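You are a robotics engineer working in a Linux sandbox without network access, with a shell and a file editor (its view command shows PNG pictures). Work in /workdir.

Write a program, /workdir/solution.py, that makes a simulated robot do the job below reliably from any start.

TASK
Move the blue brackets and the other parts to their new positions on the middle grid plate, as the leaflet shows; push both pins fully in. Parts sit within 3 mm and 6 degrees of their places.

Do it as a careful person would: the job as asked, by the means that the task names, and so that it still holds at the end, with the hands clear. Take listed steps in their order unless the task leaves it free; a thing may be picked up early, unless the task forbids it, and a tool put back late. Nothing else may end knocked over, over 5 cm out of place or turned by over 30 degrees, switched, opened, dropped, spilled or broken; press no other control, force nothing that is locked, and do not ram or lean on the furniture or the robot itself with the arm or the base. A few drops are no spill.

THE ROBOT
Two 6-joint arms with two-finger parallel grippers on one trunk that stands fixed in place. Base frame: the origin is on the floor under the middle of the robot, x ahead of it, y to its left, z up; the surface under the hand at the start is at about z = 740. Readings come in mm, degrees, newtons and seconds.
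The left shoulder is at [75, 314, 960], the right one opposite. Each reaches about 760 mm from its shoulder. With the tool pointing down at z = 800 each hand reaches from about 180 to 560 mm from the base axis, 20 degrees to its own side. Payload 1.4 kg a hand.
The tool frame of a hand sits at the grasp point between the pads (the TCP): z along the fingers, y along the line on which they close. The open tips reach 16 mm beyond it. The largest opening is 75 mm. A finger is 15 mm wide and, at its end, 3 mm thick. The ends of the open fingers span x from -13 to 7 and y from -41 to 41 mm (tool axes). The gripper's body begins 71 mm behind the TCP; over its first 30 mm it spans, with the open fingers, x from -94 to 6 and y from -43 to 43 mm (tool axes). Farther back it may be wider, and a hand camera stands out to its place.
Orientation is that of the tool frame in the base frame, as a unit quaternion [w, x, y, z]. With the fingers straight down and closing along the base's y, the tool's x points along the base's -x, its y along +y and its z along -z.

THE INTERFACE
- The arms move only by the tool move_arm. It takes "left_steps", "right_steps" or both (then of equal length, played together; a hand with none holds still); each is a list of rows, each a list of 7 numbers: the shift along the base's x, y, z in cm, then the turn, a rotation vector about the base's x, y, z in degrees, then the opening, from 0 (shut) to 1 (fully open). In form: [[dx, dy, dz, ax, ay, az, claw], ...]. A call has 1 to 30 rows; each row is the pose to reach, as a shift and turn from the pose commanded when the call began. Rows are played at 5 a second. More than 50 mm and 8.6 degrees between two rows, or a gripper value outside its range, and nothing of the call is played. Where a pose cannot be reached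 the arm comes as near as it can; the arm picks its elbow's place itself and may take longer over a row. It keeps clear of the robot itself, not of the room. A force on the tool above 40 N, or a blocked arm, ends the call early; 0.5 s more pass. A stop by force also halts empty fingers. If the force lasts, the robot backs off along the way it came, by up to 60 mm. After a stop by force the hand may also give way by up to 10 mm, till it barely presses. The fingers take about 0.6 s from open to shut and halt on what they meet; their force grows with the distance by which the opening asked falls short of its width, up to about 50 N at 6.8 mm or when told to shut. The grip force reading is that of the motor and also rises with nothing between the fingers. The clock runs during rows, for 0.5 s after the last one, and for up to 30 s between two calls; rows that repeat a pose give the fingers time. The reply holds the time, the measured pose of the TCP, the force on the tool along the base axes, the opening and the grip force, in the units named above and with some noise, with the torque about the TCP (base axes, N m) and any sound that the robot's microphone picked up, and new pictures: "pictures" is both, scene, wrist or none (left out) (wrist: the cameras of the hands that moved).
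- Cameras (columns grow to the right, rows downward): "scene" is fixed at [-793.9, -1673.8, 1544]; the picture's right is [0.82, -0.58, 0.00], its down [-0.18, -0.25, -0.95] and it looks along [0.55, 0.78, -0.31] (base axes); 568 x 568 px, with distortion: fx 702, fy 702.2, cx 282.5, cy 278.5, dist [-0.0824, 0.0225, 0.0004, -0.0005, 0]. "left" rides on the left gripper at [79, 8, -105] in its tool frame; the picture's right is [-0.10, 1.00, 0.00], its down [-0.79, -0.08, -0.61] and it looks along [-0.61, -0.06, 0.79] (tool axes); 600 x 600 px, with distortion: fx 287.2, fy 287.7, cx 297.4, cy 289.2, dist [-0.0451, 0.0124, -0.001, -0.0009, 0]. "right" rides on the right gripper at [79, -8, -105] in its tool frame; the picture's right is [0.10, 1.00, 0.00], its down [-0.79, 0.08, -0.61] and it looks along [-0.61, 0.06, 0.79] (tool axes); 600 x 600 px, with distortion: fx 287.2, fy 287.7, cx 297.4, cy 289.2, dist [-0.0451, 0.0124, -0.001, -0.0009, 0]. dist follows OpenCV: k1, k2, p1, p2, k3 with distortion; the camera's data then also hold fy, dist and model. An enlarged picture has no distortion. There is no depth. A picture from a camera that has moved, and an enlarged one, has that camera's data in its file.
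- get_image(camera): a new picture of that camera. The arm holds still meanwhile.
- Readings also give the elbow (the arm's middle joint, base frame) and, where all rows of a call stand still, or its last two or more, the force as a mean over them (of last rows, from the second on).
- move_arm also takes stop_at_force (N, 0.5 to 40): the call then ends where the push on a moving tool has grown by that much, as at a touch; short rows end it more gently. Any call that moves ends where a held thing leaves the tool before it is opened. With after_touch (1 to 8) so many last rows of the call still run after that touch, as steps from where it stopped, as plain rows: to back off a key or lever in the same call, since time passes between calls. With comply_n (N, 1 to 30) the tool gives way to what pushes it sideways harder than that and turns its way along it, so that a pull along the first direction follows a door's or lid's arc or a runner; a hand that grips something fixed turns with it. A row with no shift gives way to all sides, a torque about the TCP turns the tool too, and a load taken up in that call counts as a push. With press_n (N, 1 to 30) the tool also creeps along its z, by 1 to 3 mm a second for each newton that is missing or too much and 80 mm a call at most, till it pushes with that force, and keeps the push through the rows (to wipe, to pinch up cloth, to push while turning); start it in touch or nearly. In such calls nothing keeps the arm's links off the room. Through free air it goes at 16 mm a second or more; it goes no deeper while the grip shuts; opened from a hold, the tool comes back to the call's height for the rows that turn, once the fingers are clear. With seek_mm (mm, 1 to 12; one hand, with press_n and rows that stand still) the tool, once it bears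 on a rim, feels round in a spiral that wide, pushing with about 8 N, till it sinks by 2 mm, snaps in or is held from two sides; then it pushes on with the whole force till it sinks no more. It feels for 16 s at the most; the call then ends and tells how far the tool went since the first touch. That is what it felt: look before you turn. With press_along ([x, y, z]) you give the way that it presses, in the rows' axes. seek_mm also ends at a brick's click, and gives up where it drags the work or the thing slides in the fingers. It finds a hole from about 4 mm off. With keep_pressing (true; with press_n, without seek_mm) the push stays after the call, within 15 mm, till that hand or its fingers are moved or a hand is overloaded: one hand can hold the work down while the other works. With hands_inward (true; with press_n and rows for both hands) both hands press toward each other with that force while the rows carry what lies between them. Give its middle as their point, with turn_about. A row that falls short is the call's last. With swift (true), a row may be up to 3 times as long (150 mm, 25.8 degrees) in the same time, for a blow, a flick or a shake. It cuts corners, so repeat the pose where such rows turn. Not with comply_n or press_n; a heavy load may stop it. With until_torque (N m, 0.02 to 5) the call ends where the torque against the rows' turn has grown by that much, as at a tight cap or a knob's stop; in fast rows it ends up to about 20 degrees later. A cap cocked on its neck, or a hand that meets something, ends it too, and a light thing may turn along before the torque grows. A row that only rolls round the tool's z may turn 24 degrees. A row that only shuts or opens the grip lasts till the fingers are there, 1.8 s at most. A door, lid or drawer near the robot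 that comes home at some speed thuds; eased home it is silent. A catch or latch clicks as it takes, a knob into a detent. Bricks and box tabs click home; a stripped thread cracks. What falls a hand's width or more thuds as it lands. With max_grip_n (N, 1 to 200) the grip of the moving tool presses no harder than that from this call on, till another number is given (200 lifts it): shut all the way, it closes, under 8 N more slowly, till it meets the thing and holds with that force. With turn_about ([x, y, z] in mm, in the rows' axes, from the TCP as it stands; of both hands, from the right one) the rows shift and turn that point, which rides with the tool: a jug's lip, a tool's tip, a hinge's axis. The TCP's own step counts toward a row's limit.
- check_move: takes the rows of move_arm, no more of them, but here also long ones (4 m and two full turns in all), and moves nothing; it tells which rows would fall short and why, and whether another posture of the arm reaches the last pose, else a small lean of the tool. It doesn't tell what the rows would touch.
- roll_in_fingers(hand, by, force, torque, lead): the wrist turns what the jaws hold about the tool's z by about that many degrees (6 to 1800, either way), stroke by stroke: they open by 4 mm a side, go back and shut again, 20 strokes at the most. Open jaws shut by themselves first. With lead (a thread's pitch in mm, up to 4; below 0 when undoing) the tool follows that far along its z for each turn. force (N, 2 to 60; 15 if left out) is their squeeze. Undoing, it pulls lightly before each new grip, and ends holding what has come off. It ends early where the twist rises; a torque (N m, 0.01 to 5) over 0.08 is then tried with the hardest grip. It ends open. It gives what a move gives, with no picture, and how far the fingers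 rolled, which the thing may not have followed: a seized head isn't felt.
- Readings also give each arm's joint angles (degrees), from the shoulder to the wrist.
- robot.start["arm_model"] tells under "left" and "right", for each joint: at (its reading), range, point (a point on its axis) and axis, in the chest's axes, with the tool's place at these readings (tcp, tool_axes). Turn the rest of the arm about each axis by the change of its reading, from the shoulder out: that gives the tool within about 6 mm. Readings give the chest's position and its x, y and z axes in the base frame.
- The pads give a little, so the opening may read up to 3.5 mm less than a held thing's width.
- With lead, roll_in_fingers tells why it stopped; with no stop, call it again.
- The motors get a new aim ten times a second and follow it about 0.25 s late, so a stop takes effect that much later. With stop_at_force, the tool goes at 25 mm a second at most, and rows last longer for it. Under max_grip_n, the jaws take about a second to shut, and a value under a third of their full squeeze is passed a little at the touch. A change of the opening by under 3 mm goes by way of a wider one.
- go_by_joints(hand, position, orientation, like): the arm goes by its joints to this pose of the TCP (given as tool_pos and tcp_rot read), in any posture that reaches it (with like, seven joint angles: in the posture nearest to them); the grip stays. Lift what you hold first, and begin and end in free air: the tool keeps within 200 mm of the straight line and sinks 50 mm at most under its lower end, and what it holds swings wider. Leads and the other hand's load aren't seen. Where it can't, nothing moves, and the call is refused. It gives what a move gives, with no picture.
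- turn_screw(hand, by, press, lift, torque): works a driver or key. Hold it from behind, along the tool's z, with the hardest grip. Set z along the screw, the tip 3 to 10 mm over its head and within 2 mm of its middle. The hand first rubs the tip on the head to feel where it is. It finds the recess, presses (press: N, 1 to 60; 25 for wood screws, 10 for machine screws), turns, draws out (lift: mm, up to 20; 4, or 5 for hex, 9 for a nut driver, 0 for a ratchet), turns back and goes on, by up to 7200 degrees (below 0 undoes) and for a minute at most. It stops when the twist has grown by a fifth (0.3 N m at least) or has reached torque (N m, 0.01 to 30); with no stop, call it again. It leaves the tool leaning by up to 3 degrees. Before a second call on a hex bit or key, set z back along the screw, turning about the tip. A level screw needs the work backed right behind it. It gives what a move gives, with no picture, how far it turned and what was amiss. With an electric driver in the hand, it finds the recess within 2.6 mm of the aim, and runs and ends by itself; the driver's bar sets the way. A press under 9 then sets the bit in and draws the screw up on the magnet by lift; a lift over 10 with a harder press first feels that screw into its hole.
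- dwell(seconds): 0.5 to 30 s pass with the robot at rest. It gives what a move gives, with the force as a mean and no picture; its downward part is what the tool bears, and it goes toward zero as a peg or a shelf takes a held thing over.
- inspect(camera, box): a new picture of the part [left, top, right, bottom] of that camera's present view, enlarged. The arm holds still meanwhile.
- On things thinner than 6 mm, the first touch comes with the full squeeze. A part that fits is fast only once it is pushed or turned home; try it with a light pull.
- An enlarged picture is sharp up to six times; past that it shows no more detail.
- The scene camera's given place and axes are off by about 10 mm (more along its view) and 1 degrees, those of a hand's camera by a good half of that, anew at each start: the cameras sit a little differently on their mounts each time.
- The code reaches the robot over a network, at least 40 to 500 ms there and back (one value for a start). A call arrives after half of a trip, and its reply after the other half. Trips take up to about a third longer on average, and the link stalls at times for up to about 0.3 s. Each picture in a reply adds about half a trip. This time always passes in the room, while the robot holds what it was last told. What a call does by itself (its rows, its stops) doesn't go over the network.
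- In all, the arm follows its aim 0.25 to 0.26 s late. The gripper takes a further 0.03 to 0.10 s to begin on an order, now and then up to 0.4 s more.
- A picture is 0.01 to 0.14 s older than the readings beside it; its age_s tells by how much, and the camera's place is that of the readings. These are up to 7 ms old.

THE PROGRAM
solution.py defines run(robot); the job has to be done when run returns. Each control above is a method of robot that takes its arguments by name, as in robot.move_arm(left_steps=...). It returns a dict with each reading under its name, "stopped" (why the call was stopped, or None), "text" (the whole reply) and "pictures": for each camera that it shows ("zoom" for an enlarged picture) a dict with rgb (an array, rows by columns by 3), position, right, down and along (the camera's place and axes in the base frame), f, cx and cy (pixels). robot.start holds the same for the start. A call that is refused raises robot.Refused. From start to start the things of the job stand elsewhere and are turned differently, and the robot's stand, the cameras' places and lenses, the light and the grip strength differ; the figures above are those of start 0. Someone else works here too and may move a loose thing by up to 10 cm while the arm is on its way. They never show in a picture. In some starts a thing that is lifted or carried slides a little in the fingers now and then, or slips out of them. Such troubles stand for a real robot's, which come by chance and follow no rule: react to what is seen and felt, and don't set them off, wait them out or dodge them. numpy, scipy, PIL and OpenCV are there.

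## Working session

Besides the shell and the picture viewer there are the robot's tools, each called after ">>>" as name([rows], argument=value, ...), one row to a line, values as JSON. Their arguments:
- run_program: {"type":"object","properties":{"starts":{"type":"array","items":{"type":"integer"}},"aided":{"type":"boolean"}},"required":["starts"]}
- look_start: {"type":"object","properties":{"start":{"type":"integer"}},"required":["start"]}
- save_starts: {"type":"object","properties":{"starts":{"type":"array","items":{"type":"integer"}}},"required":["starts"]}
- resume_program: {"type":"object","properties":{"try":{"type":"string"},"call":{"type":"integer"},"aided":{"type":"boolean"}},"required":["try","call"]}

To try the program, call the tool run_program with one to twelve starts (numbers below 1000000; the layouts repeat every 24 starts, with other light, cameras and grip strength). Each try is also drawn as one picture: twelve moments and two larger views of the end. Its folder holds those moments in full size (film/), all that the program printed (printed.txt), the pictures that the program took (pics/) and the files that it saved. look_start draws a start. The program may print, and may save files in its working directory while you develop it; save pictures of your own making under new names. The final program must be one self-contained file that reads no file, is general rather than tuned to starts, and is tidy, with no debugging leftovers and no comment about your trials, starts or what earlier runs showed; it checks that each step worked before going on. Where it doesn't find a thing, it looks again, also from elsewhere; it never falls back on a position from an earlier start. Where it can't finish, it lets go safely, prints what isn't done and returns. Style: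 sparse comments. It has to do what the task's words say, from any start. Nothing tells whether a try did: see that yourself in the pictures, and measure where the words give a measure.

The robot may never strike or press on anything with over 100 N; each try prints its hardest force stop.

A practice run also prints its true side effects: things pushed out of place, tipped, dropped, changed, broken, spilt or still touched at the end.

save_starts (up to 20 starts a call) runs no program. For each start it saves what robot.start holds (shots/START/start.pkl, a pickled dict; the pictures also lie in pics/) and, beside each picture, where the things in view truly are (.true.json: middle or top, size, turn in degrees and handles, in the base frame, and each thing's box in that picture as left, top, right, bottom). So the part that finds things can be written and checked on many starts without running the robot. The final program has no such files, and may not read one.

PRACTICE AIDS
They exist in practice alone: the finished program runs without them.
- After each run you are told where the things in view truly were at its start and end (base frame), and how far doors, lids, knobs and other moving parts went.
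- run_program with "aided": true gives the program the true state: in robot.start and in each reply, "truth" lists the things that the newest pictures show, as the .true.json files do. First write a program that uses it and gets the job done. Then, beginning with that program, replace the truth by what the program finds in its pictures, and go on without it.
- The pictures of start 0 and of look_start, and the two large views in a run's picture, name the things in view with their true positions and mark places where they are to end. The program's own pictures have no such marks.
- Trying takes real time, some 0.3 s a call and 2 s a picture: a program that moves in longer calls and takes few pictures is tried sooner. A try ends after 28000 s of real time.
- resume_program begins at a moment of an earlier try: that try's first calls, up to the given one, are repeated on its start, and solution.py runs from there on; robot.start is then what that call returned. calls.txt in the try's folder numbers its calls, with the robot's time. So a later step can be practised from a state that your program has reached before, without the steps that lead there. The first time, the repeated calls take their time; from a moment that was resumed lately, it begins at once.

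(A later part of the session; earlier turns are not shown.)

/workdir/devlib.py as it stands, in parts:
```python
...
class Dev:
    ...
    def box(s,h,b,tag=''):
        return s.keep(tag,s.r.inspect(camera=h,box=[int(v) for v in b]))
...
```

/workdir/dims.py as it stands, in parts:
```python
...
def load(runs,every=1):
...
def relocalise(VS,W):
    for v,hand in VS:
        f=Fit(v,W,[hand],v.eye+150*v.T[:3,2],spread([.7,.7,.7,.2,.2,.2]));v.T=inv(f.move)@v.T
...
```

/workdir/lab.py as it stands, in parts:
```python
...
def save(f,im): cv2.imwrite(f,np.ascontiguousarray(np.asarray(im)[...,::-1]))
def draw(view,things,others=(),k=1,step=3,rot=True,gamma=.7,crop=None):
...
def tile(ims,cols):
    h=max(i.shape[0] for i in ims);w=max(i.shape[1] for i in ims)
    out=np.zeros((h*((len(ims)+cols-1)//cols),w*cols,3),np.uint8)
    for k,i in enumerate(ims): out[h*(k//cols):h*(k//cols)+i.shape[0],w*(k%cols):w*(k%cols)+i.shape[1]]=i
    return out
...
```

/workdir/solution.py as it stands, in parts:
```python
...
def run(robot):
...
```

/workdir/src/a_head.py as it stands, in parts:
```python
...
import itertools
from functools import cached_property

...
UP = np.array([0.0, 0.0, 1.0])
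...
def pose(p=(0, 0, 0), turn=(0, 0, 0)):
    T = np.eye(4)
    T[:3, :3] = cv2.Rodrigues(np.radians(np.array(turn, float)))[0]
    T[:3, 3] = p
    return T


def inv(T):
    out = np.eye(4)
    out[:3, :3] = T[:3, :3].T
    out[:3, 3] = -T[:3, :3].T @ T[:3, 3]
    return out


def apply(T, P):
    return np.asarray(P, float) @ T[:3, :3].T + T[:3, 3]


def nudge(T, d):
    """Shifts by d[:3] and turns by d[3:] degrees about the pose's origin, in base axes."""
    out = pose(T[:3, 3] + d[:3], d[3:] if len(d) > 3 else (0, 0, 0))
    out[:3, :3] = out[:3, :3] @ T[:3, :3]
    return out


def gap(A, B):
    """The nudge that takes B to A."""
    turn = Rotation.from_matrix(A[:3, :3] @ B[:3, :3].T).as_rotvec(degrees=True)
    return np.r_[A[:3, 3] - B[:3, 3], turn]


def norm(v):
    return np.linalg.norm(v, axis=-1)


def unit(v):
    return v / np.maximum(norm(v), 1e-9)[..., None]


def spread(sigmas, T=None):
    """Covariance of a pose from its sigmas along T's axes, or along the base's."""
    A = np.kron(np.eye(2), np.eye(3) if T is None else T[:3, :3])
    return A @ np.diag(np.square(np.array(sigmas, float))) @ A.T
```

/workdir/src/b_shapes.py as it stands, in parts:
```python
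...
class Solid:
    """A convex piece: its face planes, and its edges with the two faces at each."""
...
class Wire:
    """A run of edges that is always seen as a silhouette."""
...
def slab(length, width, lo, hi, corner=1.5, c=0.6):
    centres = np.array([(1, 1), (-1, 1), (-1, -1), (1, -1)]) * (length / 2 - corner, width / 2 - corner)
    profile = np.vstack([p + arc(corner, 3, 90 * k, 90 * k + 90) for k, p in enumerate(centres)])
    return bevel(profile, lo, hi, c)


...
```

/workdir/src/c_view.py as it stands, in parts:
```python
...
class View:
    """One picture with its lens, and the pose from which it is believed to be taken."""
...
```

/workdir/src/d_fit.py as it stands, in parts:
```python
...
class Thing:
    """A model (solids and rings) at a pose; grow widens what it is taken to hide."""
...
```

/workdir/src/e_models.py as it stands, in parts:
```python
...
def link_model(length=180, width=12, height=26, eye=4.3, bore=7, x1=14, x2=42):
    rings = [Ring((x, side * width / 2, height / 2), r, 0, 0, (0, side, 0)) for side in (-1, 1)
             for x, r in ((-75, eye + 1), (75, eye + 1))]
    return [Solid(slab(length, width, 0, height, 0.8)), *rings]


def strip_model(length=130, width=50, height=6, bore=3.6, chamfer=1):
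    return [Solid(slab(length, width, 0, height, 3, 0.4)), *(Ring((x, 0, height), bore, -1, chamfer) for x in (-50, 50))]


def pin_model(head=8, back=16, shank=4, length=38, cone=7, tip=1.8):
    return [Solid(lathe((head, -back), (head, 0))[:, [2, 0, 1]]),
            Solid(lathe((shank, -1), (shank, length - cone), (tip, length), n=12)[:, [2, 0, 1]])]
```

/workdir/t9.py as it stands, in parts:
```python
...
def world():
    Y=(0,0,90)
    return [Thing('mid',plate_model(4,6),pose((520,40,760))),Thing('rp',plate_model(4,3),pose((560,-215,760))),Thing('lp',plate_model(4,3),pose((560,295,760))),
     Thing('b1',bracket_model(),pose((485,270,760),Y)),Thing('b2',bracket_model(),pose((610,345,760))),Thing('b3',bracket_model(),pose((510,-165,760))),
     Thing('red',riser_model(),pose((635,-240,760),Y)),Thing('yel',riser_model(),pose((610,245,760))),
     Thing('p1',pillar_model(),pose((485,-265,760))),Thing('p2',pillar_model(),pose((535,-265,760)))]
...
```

```bash
cd /workdir && cat > src/f_arm.py <<'E'
# ---------------------------------------------------------------- the arms

class Chain:
    """Kinematics of one arm: a turret, three pitch joints and a two-axis wrist."""

    def __init__(self, start, hand):
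        model = start["arm_model"][hand]
        chest = pose(start["chest position"])
        chest[:3, :3] = Rotation.from_matrix(np.array(start["chest axes"]).T).as_matrix()
        self.at, self.range = np.array(model["at"])[JOINTS], np.array(model["range"])[JOINTS]
        self.points = P = apply(chest, np.array(model["point"])[JOINTS])
        self.axes = unit(np.array(model["axis"])[JOINTS] @ chest[:3, :3].T)
        tool = pose(model["tcp"])
        tool[:3, :3] = Rotation.from_matrix(np.array(model["tool_axes"]).T).as_matrix()
        self.tool = chest @ tool
        wrist = P[5] + self.axes[5] * ((P[4] - P[5]) @ self.axes[5])
        self.wrist = apply(inv(self.tool), wrist)
        self.shoulder = np.array([norm(P[1, :2] - P[0, :2]), P[1, 2]])
        self.links = norm(np.diff([P[1], P[2], P[3], wrist], axis=0))
        self.zero = np.zeros(6)
        self.zero = self.at - self.solve(self.tool)

    def forward(self, q):
        """The tool's pose, and the joints' points and axes."""
        T, points, axes = np.eye(4), [], []
        for point, axis, angle in zip(self.points, self.axes, q - self.at):
            points.append(apply(T, point))
            axes.append(T[:3, :3] @ axis)
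            T = T @ pose(point, axis * angle) @ pose(-point)
        return T @ self.tool, np.array(points), np.array(axes)

    def solve(self, T):
        """Joint angles with the elbow up; beyond reach the elbow is straight."""
        wrist, x, z = apply(T, self.wrist), T[:3, 0], T[:3, 2]
        dx, dy = wrist[:2] - self.points[0, :2]
        out = np.array([dx, dy, 0]) / np.hypot(dx, dy)
        side = np.array([-out[1], out[0], 0])
        hang = np.arctan2(z @ out, -z[2])
        upper, fore, last = self.links
        r = np.hypot(dx, dy) - last * np.sin(hang) - self.shoulder[0]
        h = wrist[2] + last * np.cos(hang) - self.shoulder[1]
        elbow = np.arccos(np.clip((r * r + h * h - upper ** 2 - fore ** 2) / (2 * upper * fore), -1, 1))
        pitch = np.arctan2(r, h) - np.arctan2(fore * np.sin(elbow), upper + fore * np.cos(elbow))
        axis = out * np.cos(hang) + UP * np.sin(hang)
        return self.zero + np.degrees([-np.arctan2(dy, dx), pitch, elbow, np.pi - hang - pitch - elbow,
                                       np.arcsin(z @ side), np.arctan2(axis @ T[:3, 1], -axis @ x)])

    def slack(self, q):
        """Degrees left to the nearest joint limit or to a nearly straight elbow."""
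        return min((q - self.range[:, 0]).min(), (self.range[:, 1] - q).min(), (q[2] - LEAST_ELBOW) / 2)


class Arm:
    """One arm, with a Kalman filter on how its true pose differs from its readings.

    The state holds joint offsets, sag under gravity, shifts of the base and of the tool,
    and a passing error per joint. Backlash is followed from the way each joint last turned.
    """
    SIGMA = np.r_[1.5, 1.5, 1.5, 2, 2, 2, [0.8] * 6, 7, 7, 5, 1.5, 1.5, 1.5, 0.4, 0.4, 0.4]
    PASSING = np.array([0.08, 0.08, 0.12, 0.25, 0.2, 0.15])
    BACKLASH = np.array([0.115, 0.04, 0, 0, 0.04, 0.03])

    def __init__(self, robot, hand):
        self.robot, self.hand, self.chain = robot, hand, Chain(robot.start, hand)
        self.state, self.cov = np.zeros(27), np.diag(np.r_[self.SIGMA, self.PASSING] ** 2)
        self.lash, self.q = np.zeros(6), self.chain.at
        self.take(robot.start)
        self.aim = self.home = self.read
        self.opening = WIDEST
        self.mount = inv(self.read) @ View(robot.start["pictures"][hand]).read
        self.mount_cov = spread([3, 3, 7, 0.4, 0.4, 0.4], self.mount)
        self.held = self.grip = None

    def take(self, reply):
        self.read = pose(reply[self.hand + "_tool_pos"])
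        self.read[:3, :3] = Rotation.from_quat(np.roll(reply[self.hand + "_tcp_rot"], -1)).as_matrix()
        self.width = reply[self.hand + "_gripper_width"]
        self.force = np.array(reply[self.hand + "_contact_force"])
        q = self.chain.solve(self.read)
        turned, self.q = q - self.q, q
        self.lash = np.clip(self.lash - turned, -self.BACKLASH, self.BACKLASH)
        kept = np.exp(-0.1 - norm(turned) / 25)
        fade = np.r_[np.ones(21), np.full(6, kept)]
        self.state *= fade
        self.cov = self.cov * np.outer(fade, fade) + np.diag(np.r_[np.zeros(21), self.PASSING ** 2 * (1 - kept ** 2)])

    def effect(self, q):
        """How the state shifts and turns the tool at these joint angles."""
        T, points, axes = self.chain.forward(q)
        J = np.vstack([np.radians(np.cross(axes, T[:3, 3] - points)).T, axes.T])
        lever = (axes * np.cross(UP, apply(T, (-40, 0, -90)) - points)).sum(1) / 400
        return np.hstack([J, J * lever, np.eye(6)[:, :3], np.kron(np.eye(2), T[:3, :3]), J])

    def error(self, q, lash=0.0):
        H = self.effect(q)
        return H @ self.state + H[:, :6] @ (lash + np.zeros(6))

    @property
    def T(self):
        return nudge(self.read, self.error(self.q, self.lash))

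    @property
    def doubt(self):
        H = self.effect(self.q)
        return H @ self.cov @ H.T

    def learn(self, true, cov):
        """Takes in a tool pose that was fitted with self.doubt as its prior."""
        H, doubt = self.effect(self.q), self.doubt
        gain = self.cov @ H.T @ np.linalg.inv(doubt)
        for _ in range(2):
            self.state += gain @ gap(true, self.T)
        self.cov -= gain @ (doubt - cov) @ gain.T

    def reading_for(self, T):
        q = self.chain.solve(T)
        for _ in range(2):
            q[2] = max(q[2], LEAST_ELBOW - 8)
            read = nudge(T, -self.error(q))
            q = self.chain.solve(read)
        return read

    def play(self, aims, opening=None, picture=False, **options):
        """Plays commanded poses as rows; returns the reply of the last call."""
        self.opening = self.opening if opening is None else float(np.clip(opening, 0, WIDEST))
        for first in range(0, len(aims), 30):
            part = aims[first:first + 30]
            rows = [[*map(float, gap(aim, self.aim) * (0.1, 0.1, 0.1, 1, 1, 1)), self.opening / WIDEST] for aim in part]
            shown = "wrist" if picture and first + 30 >= len(aims) else "none"
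            reply = self.robot.move_arm(**{self.hand + "_steps": rows}, pictures=shown, **options)
            self.take(reply)
            self.aim = part[-1]
            if reply["stopped"] or "out of reach" in reply["text"]:
                self.aim = self.read
                break
        return reply

    def line(self, goal, step=8.0):
        d = gap(goal, self.aim)
        n = int(np.ceil(max(norm(d[:3]) / step, norm(d[3:]) / 4, 1)))
        return [nudge(self.aim, d * k / n) for k in range(1, n + 1)]

    def shift(self, d, step=8.0, **options):
        goal = nudge(self.aim, np.array(d, float))
        return self.play(self.line(goal, step) + [goal], **options)

    def move_to(self, T, step=8.0, **options):
        """A short straight move of the true tool to T."""
        return self.play(self.line(self.reading_for(T), step) + [self.reading_for(T)], **options)

    def correct(self, T, **options):
        return self.shift(gap(T, self.T), **options)

    def snap(self):
        return View(self.robot.get_image(camera=self.hand)["pictures"][self.hand])


E
cat > src/g_hand.py <<'E'
# ---------------------------------------------------------------- the gripper (tool axes)

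FINGER = np.array([(16, -8.2, 3.2), (-8.3, -29, 7.4), (-34, -53, 18.1), (-47, -77, 25), (-56, -97, 30)])
FINGER_FRONT = 5.0


def finger_section(z, width, side):
    back, thick = (np.interp(-z, -FINGER[:, 0], FINGER[:, k]) for k in (1, 2))
    return back, side * width / 2, side * (width / 2 + thick)


def finger_edges(width):
    return [Wire(np.array([(5, 18.1, -34), (5, 7.4, -8.3), (5, 3.2, 16), (5, -0.5, 16), (-8.1, 0, 16), (-43.6, 0, -34)])
                 * (1, side, 1) + (0, side * width / 2, 0)) for side in (-1, 1)]


@lru_cache(None)
def hand_model(width):
    def section(z, side):
        back, inner, outer = finger_section(z, width, side)
        return box((back, FINGER_FRONT), (inner, outer), [z])

    pieces = [np.vstack([section(a, side), section(b, side)]) for side in (-1, 1) for a, b in ((16, -8.3), (-8.3, -56))]
    pieces.append(box((-97, 9), (-max(46, width / 2 + 33), max(46, width / 2 + 33)), (-130, -51)))
    return [Solid(points, drawn=False) for points in pieces]


@lru_cache(None)
def hand_points(width):
    """Points on the fingers, the body and the camera, for clearance checks."""
    points = [box(np.linspace(-97, 7, 7), np.linspace(-1, 1, 7) * max(44, width / 2 + 31), (-55, -87)),
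              box((73, 99), (-21, 0, 21), (-134, -106)), box((-75, -44, -13), (-30, 30), (-130, -200))]
    for z, side in itertools.product((16, 11, 5, -2, -9, -17, -25, -34, -47), (-1, 1)):
        back, inner, outer = finger_section(z, width, side)
        points.append(box(np.linspace(back, FINGER_FRONT, int((FINGER_FRONT - back) / 9) + 2), (inner, outer), [z]))
    return np.vstack(points)


E
python3 - <<'E'
s=open('/workdir/src/a_head.py').read()
s=s.replace("import cached_property","import cached_property, lru_cache")
s=s.replace("UP = np","WIDEST = 75.0\nLEAST_ELBOW = 34.0\nJOINTS = [0, 1, 3, 4, 5, 6]\nUP = np")
open('/workdir/src/a_head.py','w').write(s)
E
cat > t14.py <<'E'
exec(open('t9.py').read().split("\nif __name__")[0])
class R: pass
W=world()
for run in('009_start3','009_start10'):
    r=R();r.start=pickle.load(open('shots/%s/start.pkl'%run.split('start')[1],'rb'))
    A={h:Arm(r,h) for h in('left','right')}
    for h,a in A.items():
        v=View(r.start['pictures'][h]);v.T=a.mount
        f=Fit(v,[Thing('f',finger_edges(a.width),np.eye(4))],[],v.eye,a.mount_cov,step=3);m0=a.mount;a.mount=inv(f.move)@a.mount
        print(h,'mount',f.support,gap(a.mount,m0)[:3]@m0[:3,:3],np.sqrt(np.diag(f.cov)))
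    E=[]
    for tag,rep in pickle.load(open(f'runs/{run}/log.pkl','rb')):
        for h,c in rep['pictures'].items():
            pass
        for h,a in A.items():
            if norm(np.array(rep[h+'_tool_pos'])-a.read[:3,3])>.3 or h in rep['pictures']: a.take(rep)
            if h in rep['pictures']:
                if tag=='cal' and len(E)%13==0: print(np.abs(a.q-np.array(rep[h+'_joint angles'])[JOINTS]).max(),gap(a.chain.forward(a.q)[0],a.read))
                v=View(rep['pictures'][h]);T=a.T;v.T=T@a.mount;sd=np.sqrt(np.diag(a.doubt))
                f=Fit(v,W,[Thing('hand',hand_model(75),T,1.5)],T[:3,3],a.doubt,step=7)
                true=inv(f.move)@T;a.learn(true,f.cov);E.append(gap(true,T))
                if run[-1]=='0':print(h,tag,round(f.support,2),gap(true,T),sd)
    print(np.median(np.abs(E),axis=0))
E
python3 t14.py
```

```text
left mount 0.9720670391061452 [-4.06 -3.33 -2.35] [0.43 0.84 0.45 0.21 0.25 0.27]
right mount 0.8806818181818182 [-0.91 -3.78 -4.24] [0.43 0.83 0.43 0.2  0.25 0.28]
89.76278951957161 [ 43.82  43.95  -0.17  -0.18  -0.18 -89.73]
99.17208364982602 [-366.32 -665.3    19.37  -28.73   12.9  -100.17]
[0.55 0.94 0.57 0.19 0.13 0.15]
left mount 0.9425287356321839 [-3.33 -1.21 -5.81] [0.4  0.83 0.44 0.2  0.24 0.27]
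right mount 0.8804347826086957 [-2.69 -1.68  2.24] [0.42 0.86 0.45 0.21 0.26 0.28]
20.464170333732103 [  2.79 -15.33  -0.03   0.    -0.    20.39]
left cal 0.96 [-1.44  0.26  2.24 -0.06  2.55  3.35] [13.16 13.53 13.14  2.05  3.1   2.54]
left cal 0.97 [-1.11 -0.47  0.03 -0.11  0.13  0.11] [1.89 1.42 1.43 0.31 0.39 0.22]
left cal 0.96 [-0.46 -0.48 -0.77 -0.12  0.21  0.11] [1.37 1.18 1.32 0.23 0.32 0.18]
left cal 0.99 [-1.49  0.51 -0.46  0.13  0.13 -0.06] [1.39 1.11 1.05 0.21 0.3  0.19]
left cal 0.97 [ 1.22  1.72  0.01  0.26 -0.09  0.04] [1.53 1.36 0.94 0.24 0.31 0.19]
left cal 0.94 [ 0.34  0.85  0.06  0.27 -0.08  0.14] [1.52 1.14 1.09 0.23 0.31 0.2 ]
left cal 0.96 [-2.63  1.99  0.89  0.07 -0.14  0.11] [2.05 1.57 1.22 0.42 0.49 0.21]
left cal 0.92 [-0.7   3.13  0.05  0.26  0.02 -0.07] [1.2  0.91 1.15 0.23 0.3  0.18]
left cal 0.89 [ 4.66  1.7  -1.66 -0.33 -0.57  0.25] [1.86 1.57 1.12 0.36 0.4  0.2 ]
left cal 0.91 [ 3.16  0.49 -0.89  0.01 -0.16 -0.05] [1.49 1.14 0.89 0.26 0.34 0.17]
left cal 0.86 [ 0.5   0.56 -0.84 -0.27  0.18  0.19] [1.37 1.04 0.85 0.24 0.33 0.18]
left cal 0.98 [ 0.15  0.08 -2.27  0.31  0.24 -0.09] [1.26 1.2  0.98 0.25 0.29 0.19]
left cal 0.94 [ 0.37  0.01  1.68 -0.18 -0.24  0.06] [1.34 0.94 0.96 0.23 0.33 0.18]
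left s0 0.94 [-0.97 -0.89 -0.49  0.2   0.03 -0.08] [1.29 1.02 1.02 0.22 0.3  0.19]
left step0 0.96 [-0.09 -0.38  0.45  0.06 -0.08  0.02] [1.07 0.84 0.86 0.19 0.25 0.16]
left step0 0.94 [-0.34  0.53 -0.84  0.15  0.06  0.05] [1.19 0.93 0.93 0.21 0.27 0.17]
left step1 0.94 [-0.3  -1.    0.31  0.07 -0.05  0.04] [1.16 0.9  0.91 0.2  0.27 0.17]
left step1 0.94 [-0.15  0.25  0.13  0.17 -0.04  0.02] [1.15 0.91 0.92 0.2  0.26 0.17]
left step2 0.94 [-0.18 -0.57 -0.27 -0.01 -0.01  0.03] [1.12 0.88 0.89 0.2  0.26 0.17]
left step2 0.93 [-0.59 -0.49 -0.33  0.11  0.04 -0.06] [1.13 0.88 0.88 0.2  0.26 0.17]
right cal 0.92 [-1.72  2.41  2.09 -0.53 -3.    2.57] [13.38 13.28 13.11  2.79  2.46  2.54]
right cal 0.95 [-0.89 -2.19  0.08 -0.06 -0.14 -0.84] [1.64 1.73 1.44 0.36 0.34 0.22]
right cal 0.96 [-0.26  2.8  -1.3   0.4  -0.22 -0.02] [1.22 1.32 1.33 0.29 0.27 0.18]
right cal 0.92 [-0.42  0.77 -0.7   0.27 -0.5  -0.74] [1.25 1.29 1.05 0.29 0.24 0.19]
right cal 0.85 [ 0.95  4.43 -1.5   1.3  -0.35  0.17] [1.41 1.53 0.99 0.31 0.23 0.19]
right cal 0.83 [ 0.97  1.84 -0.42  0.62 -0.68 -0.74] [1.14 1.54 1.11 0.32 0.23 0.2 ]
99.81267632436305 [-370.26 -668.1    19.34  -28.67   12.98 -100.67]
right cal 0.35 [ 3.2   0.6  -0.2   0.18 -0.91  0.17] [1.76 1.87 1.2  0.46 0.42 0.22]
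right cal 0.26 [ 1.   -2.05  1.75 -0.56 -0.18  0.06] [1.06 1.15 1.18 0.32 0.23 0.2 ]
right cal 0.85 [-0.33 -1.24 -1.33 -0.68  0.69  1.22] [1.62 1.94 1.16 0.42 0.37 0.2 ]
right cal 0.87 [-1.77  1.69  0.35  0.52 -0.23  0.25] [1.26 1.47 1.01 0.34 0.28 0.17]
right cal 0.91 [ 2.84  3.74 -2.53  0.57 -0.03  0.79] [1.06 1.39 0.9  0.32 0.27 0.18]
right cal 0.96 [ 0.2   5.93 -3.19  1.4  -0.39 -0.03] [1.06 1.32 1.03 0.32 0.22 0.19]
right cal 0.92 [ 1.38  0.04  3.68 -0.15 -0.29  0.44] [1.08 1.25 0.94 0.31 0.26 0.18]
right s0 0.87 [-0.82  4.12 -1.49  0.99 -0.37 -0.45] [1.01 1.31 1.08 0.31 0.21 0.19]
right step0 0.91 [ 0.27  1.77 -0.58  0.4  -0.3  -0.15] [0.87 1.1  0.91 0.26 0.18 0.16]
right step0 0.86 [-0.91  0.2  -0.38  0.18 -0.29 -0.79] [0.91 1.18 0.94 0.28 0.19 0.17]
right step1 0.82 [-0.2   1.01 -0.29  0.38 -0.4  -0.62] [0.92 1.17 0.97 0.28 0.19 0.17]
right step1 0.88 [ 0.12  2.09 -1.11  0.46 -0.21  0.04] [0.89 1.14 0.92 0.27 0.19 0.17]
right step2 0.89 [-0.31  0.18 -0.02  0.13 -0.32 -0.66] [0.91 1.16 0.95 0.27 0.19 0.17]
right step2 0.84 [-0.6   0.78 -0.13  0.29 -0.23 -0.51] [0.88 1.13 0.92 0.27 0.19 0.17]
[0.65 0.87 0.64 0.26 0.22 0.13]
```

```bash
cd /workdir && sed -i 's/np.arctan2(axis @ T\[:3, 1\], -axis @ x)/np.arctan2(-axis @ T[:3, 1], -axis @ x)/' src/f_arm.py && python3 t14.py | cut -c1-110 | awk 'NR<=5 || NR>=27'
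```

```text
left mount 0.9720670391061452 [-4.06 -3.33 -2.35] [0.43 0.84 0.45 0.21 0.25 0.27]
right mount 0.8806818181818182 [-0.91 -3.78 -4.24] [0.43 0.83 0.43 0.2  0.25 0.28]
0.14042704333570555 [ 0. -0.  0. -0.  0.  0.]
99.17208364982602 [-324.08 -630.8     4.13   18.17   -7.27  176.43]
[0.43 0.71 0.57 0.16 0.15 0.12]
left step2 0.93 [-0.   -0.16 -0.3  -0.02 -0.02 -0.04] [1.12 0.9  0.88 0.2  0.26 0.17]
left step2 0.94 [-0.33 -0.16 -0.4   0.07  0.04 -0.07] [1.13 0.9  0.87 0.2  0.26 0.17]
right cal 0.92 [-1.71  2.34  2.06 -0.52 -2.99  2.63] [13.91 13.09 13.77  2.79  2.46  2.54]
right cal 0.95 [-1.1  -1.81 -0.35 -0.03 -0.19 -0.94] [1.66 1.7  1.51 0.36 0.34 0.22]
right cal 0.96 [-0.36  2.74 -1.58  0.4  -0.22 -0.07] [1.24 1.28 1.39 0.29 0.27 0.18]
right cal 0.92 [-0.32  0.74 -0.81  0.33 -0.61 -0.74] [1.34 1.34 1.07 0.29 0.24 0.18]
right cal 0.86 [ 0.86  5.32 -1.45  1.25 -0.33  0.24] [1.32 1.43 1.04 0.31 0.23 0.19]
right cal 0.83 [ 0.71  2.36 -0.61  0.64 -0.67 -0.81] [1.17 1.5  1.16 0.32 0.23 0.2 ]
99.81267632436305 [-328.16 -633.98    4.24   18.47   -7.43  176.55]
right cal 0.92 [ 2.45  4.49  0.13  1.56 -0.48  0.81] [1.66 1.96 0.94 0.49 0.41 0.2 ]
right cal 0.85 [ 0.94  1.65  1.59  0.34 -0.62 -0.24] [1.03 1.21 1.04 0.31 0.23 0.17]
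right cal 0.86 [-3.56  3.65 -1.62  0.69  1.47  0.88] [1.62 1.53 1.35 0.39 0.36 0.19]
right cal 0.9 [-3.8   4.72 -0.97  1.25  0.52  0.03] [1.22 1.26 1.16 0.33 0.28 0.18]
right cal 0.91 [ 1.06  3.59 -1.79  0.67  0.31  0.76] [1.07 1.33 0.99 0.32 0.25 0.18]
right cal 0.96 [-0.15  5.12 -3.08  1.1  -0.59 -0.25] [1.11 1.34 1.13 0.32 0.22 0.19]
right cal 0.92 [ 2.23 -3.23  2.1  -0.74 -0.4   0.37] [1.07 1.28 0.89 0.31 0.26 0.18]
right s0 0.88 [-0.12  2.4  -1.43  0.58 -0.61 -0.48] [1.03 1.27 1.13 0.31 0.21 0.19]
right step0 0.91 [ 0.61  0.95 -0.71  0.21 -0.43 -0.15] [0.88 1.06 0.96 0.26 0.18 0.16]
right step0 0.83 [-0.54 -0.76 -0.2  -0.12 -0.42 -0.78] [0.93 1.15 1.   0.28 0.19 0.17]
right step1 0.82 [ 0.12  0.18 -0.34  0.13 -0.46 -0.54] [0.94 1.14 1.02 0.28 0.19 0.17]
right step1 0.88 [ 0.46  1.18 -1.05  0.27 -0.36 -0.04] [0.9  1.11 0.97 0.27 0.19 0.17]
right step2 0.88 [-0.1  -0.54 -0.06 -0.1  -0.4  -0.58] [0.92 1.12 1.   0.27 0.19 0.17]
right step2 0.84 [-0.34  0.11 -0.11  0.09 -0.32 -0.51] [0.9  1.1  0.97 0.27 0.19 0.17]
[0.57 0.75 0.47 0.15 0.27 0.12]
```

```bash
cd /workdir && python3 - <<'E'
s=open('src/f_arm.py').read()
s=s.replace('''        self.zero = np.zeros(6)
        self.zero = self.at - self.solve(self.tool)
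''','''        out = unit(P[1] - P[0]) * (1, 1, 0)
        side = np.cross(UP, out)
        self.sense = np.sign((self.axes * [UP, side, side, side, out, self.tool[:3, 2]]).sum(1))
        self.zero = np.zeros(6)
        self.zero = self.at - self.solve(self.tool)
''')
s=s.replace('''        return self.zero + np.degrees([-np.arctan2(dy, dx), pitch, elbow, np.pi - hang - pitch - elbow,
                                       np.arcsin(z @ side), np.arctan2(-axis @ T[:3, 1], -axis @ x)])
''','''        return self.zero + self.sense * np.degrees([
            np.arctan2(dy, dx), pitch, elbow, np.pi - hang - pitch - elbow,
            np.arcsin(np.clip(z @ side, -1, 1)), np.arctan2(axis @ T[:3, 1], -axis @ x)])
''')
open('src/f_arm.py','w').write(s)
E
python3 t14.py | cut -c1-110 | awk 'NR<=5 || NR>=29'
```

```text
left mount 0.9720670391061452 [-4.06 -3.33 -2.35] [0.43 0.84 0.45 0.21 0.25 0.27]
right mount 0.8806818181818182 [-0.91 -3.78 -4.24] [0.43 0.83 0.43 0.2  0.25 0.28]
0.14042704333570555 [ 0. -0.  0. -0.  0.  0.]
0.18598340788229706 [-0.02  0.03 -0.02 -0.    0.    0.  ]
[0.38 0.46 0.37 0.08 0.07 0.07]
right cal 0.92 [-1.83  2.25  2.1  -0.6  -2.97  2.57] [13.13 13.53 13.11  2.06  3.09  2.54]
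right cal 0.93 [-1.37 -2.75 -0.64 -0.2   0.24 -0.15] [1.91 1.42 1.42 0.31 0.39 0.22]
right cal 0.97 [-1.46 -0.05 -1.48  0.03  0.17  0.16] [1.35 1.19 1.34 0.24 0.32 0.18]
right cal 0.93 [-0.38 -0.28 -1.47 -0.29  0.12  0.09] [1.47 1.21 1.03 0.22 0.3  0.18]
right cal 0.88 [-0.81 -0.95 -1.17 -0.4   0.09  0.06] [1.5  1.23 0.97 0.24 0.3  0.19]
right cal 0.85 [ 0.65 -1.98 -1.37 -0.27  0.15 -0.03] [1.53 1.21 1.11 0.24 0.31 0.2 ]
0.15441730446431734 [ 0.03 -0.02  0.03  0.   -0.   -0.  ]
right cal 0.94 [-0.42 -1.34 -0.46 -0.39 -0.   -0.03] [1.95 1.75 0.96 0.46 0.47 0.2 ]
right cal 0.89 [-0.69 -1.42 -0.28 -0.29  0.19 -0.05] [1.27 1.06 1.08 0.23 0.31 0.17]
right cal 0.86 [-0.75 -2.46 -0.03 -0.16  0.48  0.12] [1.66 1.47 1.3  0.35 0.41 0.19]
right cal 0.95 [-1.97  0.47  0.27 -0.16  0.48  0.13] [1.35 1.06 1.1  0.27 0.34 0.18]
right cal 0.93 [ 1.21 -0.74 -0.65  0.01 -0.12 -0.21] [1.34 1.04 0.9  0.24 0.32 0.18]
right cal 0.96 [-0.84 -0.4  -1.15 -0.09  0.03  0.07] [1.28 1.2  1.01 0.26 0.28 0.19]
right cal 0.92 [ 1.11 -0.18  1.06  0.11 -0.27 -0.11] [1.38 0.99 0.91 0.24 0.32 0.18]
right s0 0.89 [-1.16  0.63 -1.05 -0.11  0.13  0.29] [1.25 1.09 1.07 0.24 0.29 0.19]
right step0 0.89 [-0.02 -0.57 -0.25 -0.08  0.04 -0.03] [1.05 0.92 0.91 0.2  0.24 0.16]
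right step0 0.9 [ 0.15 -0.55 -0.45 -0.09 -0.01 -0.01] [1.13 0.98 0.94 0.21 0.26 0.17]
right step1 0.89 [ 0.14 -0.72 -0.24 -0.08  0.   -0.02] [1.12 0.99 0.97 0.21 0.26 0.17]
right step1 0.89 [-0.37 -0.06 -0.53 -0.08  0.04  0.04] [1.09 0.95 0.91 0.21 0.25 0.17]
right step2 0.9 [ 0.34 -0.56 -0.15 -0.09 -0.04 -0.04] [1.11 0.97 0.95 0.21 0.26 0.17]
right step2 0.87 [-0.12 -0.43 -0.13 -0.07  0.05 -0.02] [1.08 0.95 0.92 0.21 0.25 0.17]
[0.61 0.54 0.39 0.1  0.08 0.07]
```

```bash
cd /workdir && cat > t15.py <<'E'
exec(open("dims.py").read().split("\nif __name__")[0])
def cradle_model(base=6.,a0=-2.,a1=6.,ha=19.,b0=20.,b1=28.,hb=23.,notch=4.6,w=45.,l=28.):
    S=[Solid(slab(2*l,2*w,0,base,1,.4))]
    for x,h in(((a0,a1),ha),((b0,b1),hb)):
        for y in((-w,-24-notch),(-24+notch,24-notch),(24+notch,w)): S.append(Solid(box(x,y,(base-1,h))))
    return S
VS=load(['006_start0']);W=world();relocalise(VS,W)
by={}
for v,h in VS: by.setdefault(v.tag,[]).append((v,h))
C=pose((486,444,740),(0,0,-12))
pins=[Thing('pin',pin_model(),C@pose((-1,s*24,24),(0,-17,0))@pose((-11,0,0))) for s in(-1,1)]
cr=Thing('c',cradle_model(),C)
link=Thing('l',link_model(),pose((491,-387,740),(0,0,-26)));strip=Thing('s',strip_model(),pose((664,437,752),(0,0,19)))
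if __name__=='__main__':
  ims=[]
  for tag,T in(('pinsz',pins),):
    for v,h in by[tag]:
        f=Fit(v,pins,[h],C[:3,3],spread([1.5,1.5,1,.3,.3,1]));print(f.support,f.nudge);v.T=inv(f.move)@v.T
        ims.append(draw(v,pins+[cr],k=1.5,step=7))
  for tag,t in(('linkz',link),('stripz',strip)):
    v,h=by[tag][0]
    f=Fit(v,[t],[h],t.T[:3,3],spread([3,3,1,.3,.3,1]));print(f.support,f.nudge);v.T=inv(f.move)@v.T
    ims.append(draw(v,[t],k=1.5,step=7))
  save('pics/a.png',tile(ims,2))
E
python3 t15.py
```

```text
0.976027397260274 [-0.47  0.67 -0.04 -0.05 -0.08  0.05]
0.9746835443037974 [ 1.43  0.1  -1.64  0.44 -0.39  0.2 ]
0.3898305084745763 [ 3.53 -3.15  0.52  0.01 -0.06 -0.64]
```

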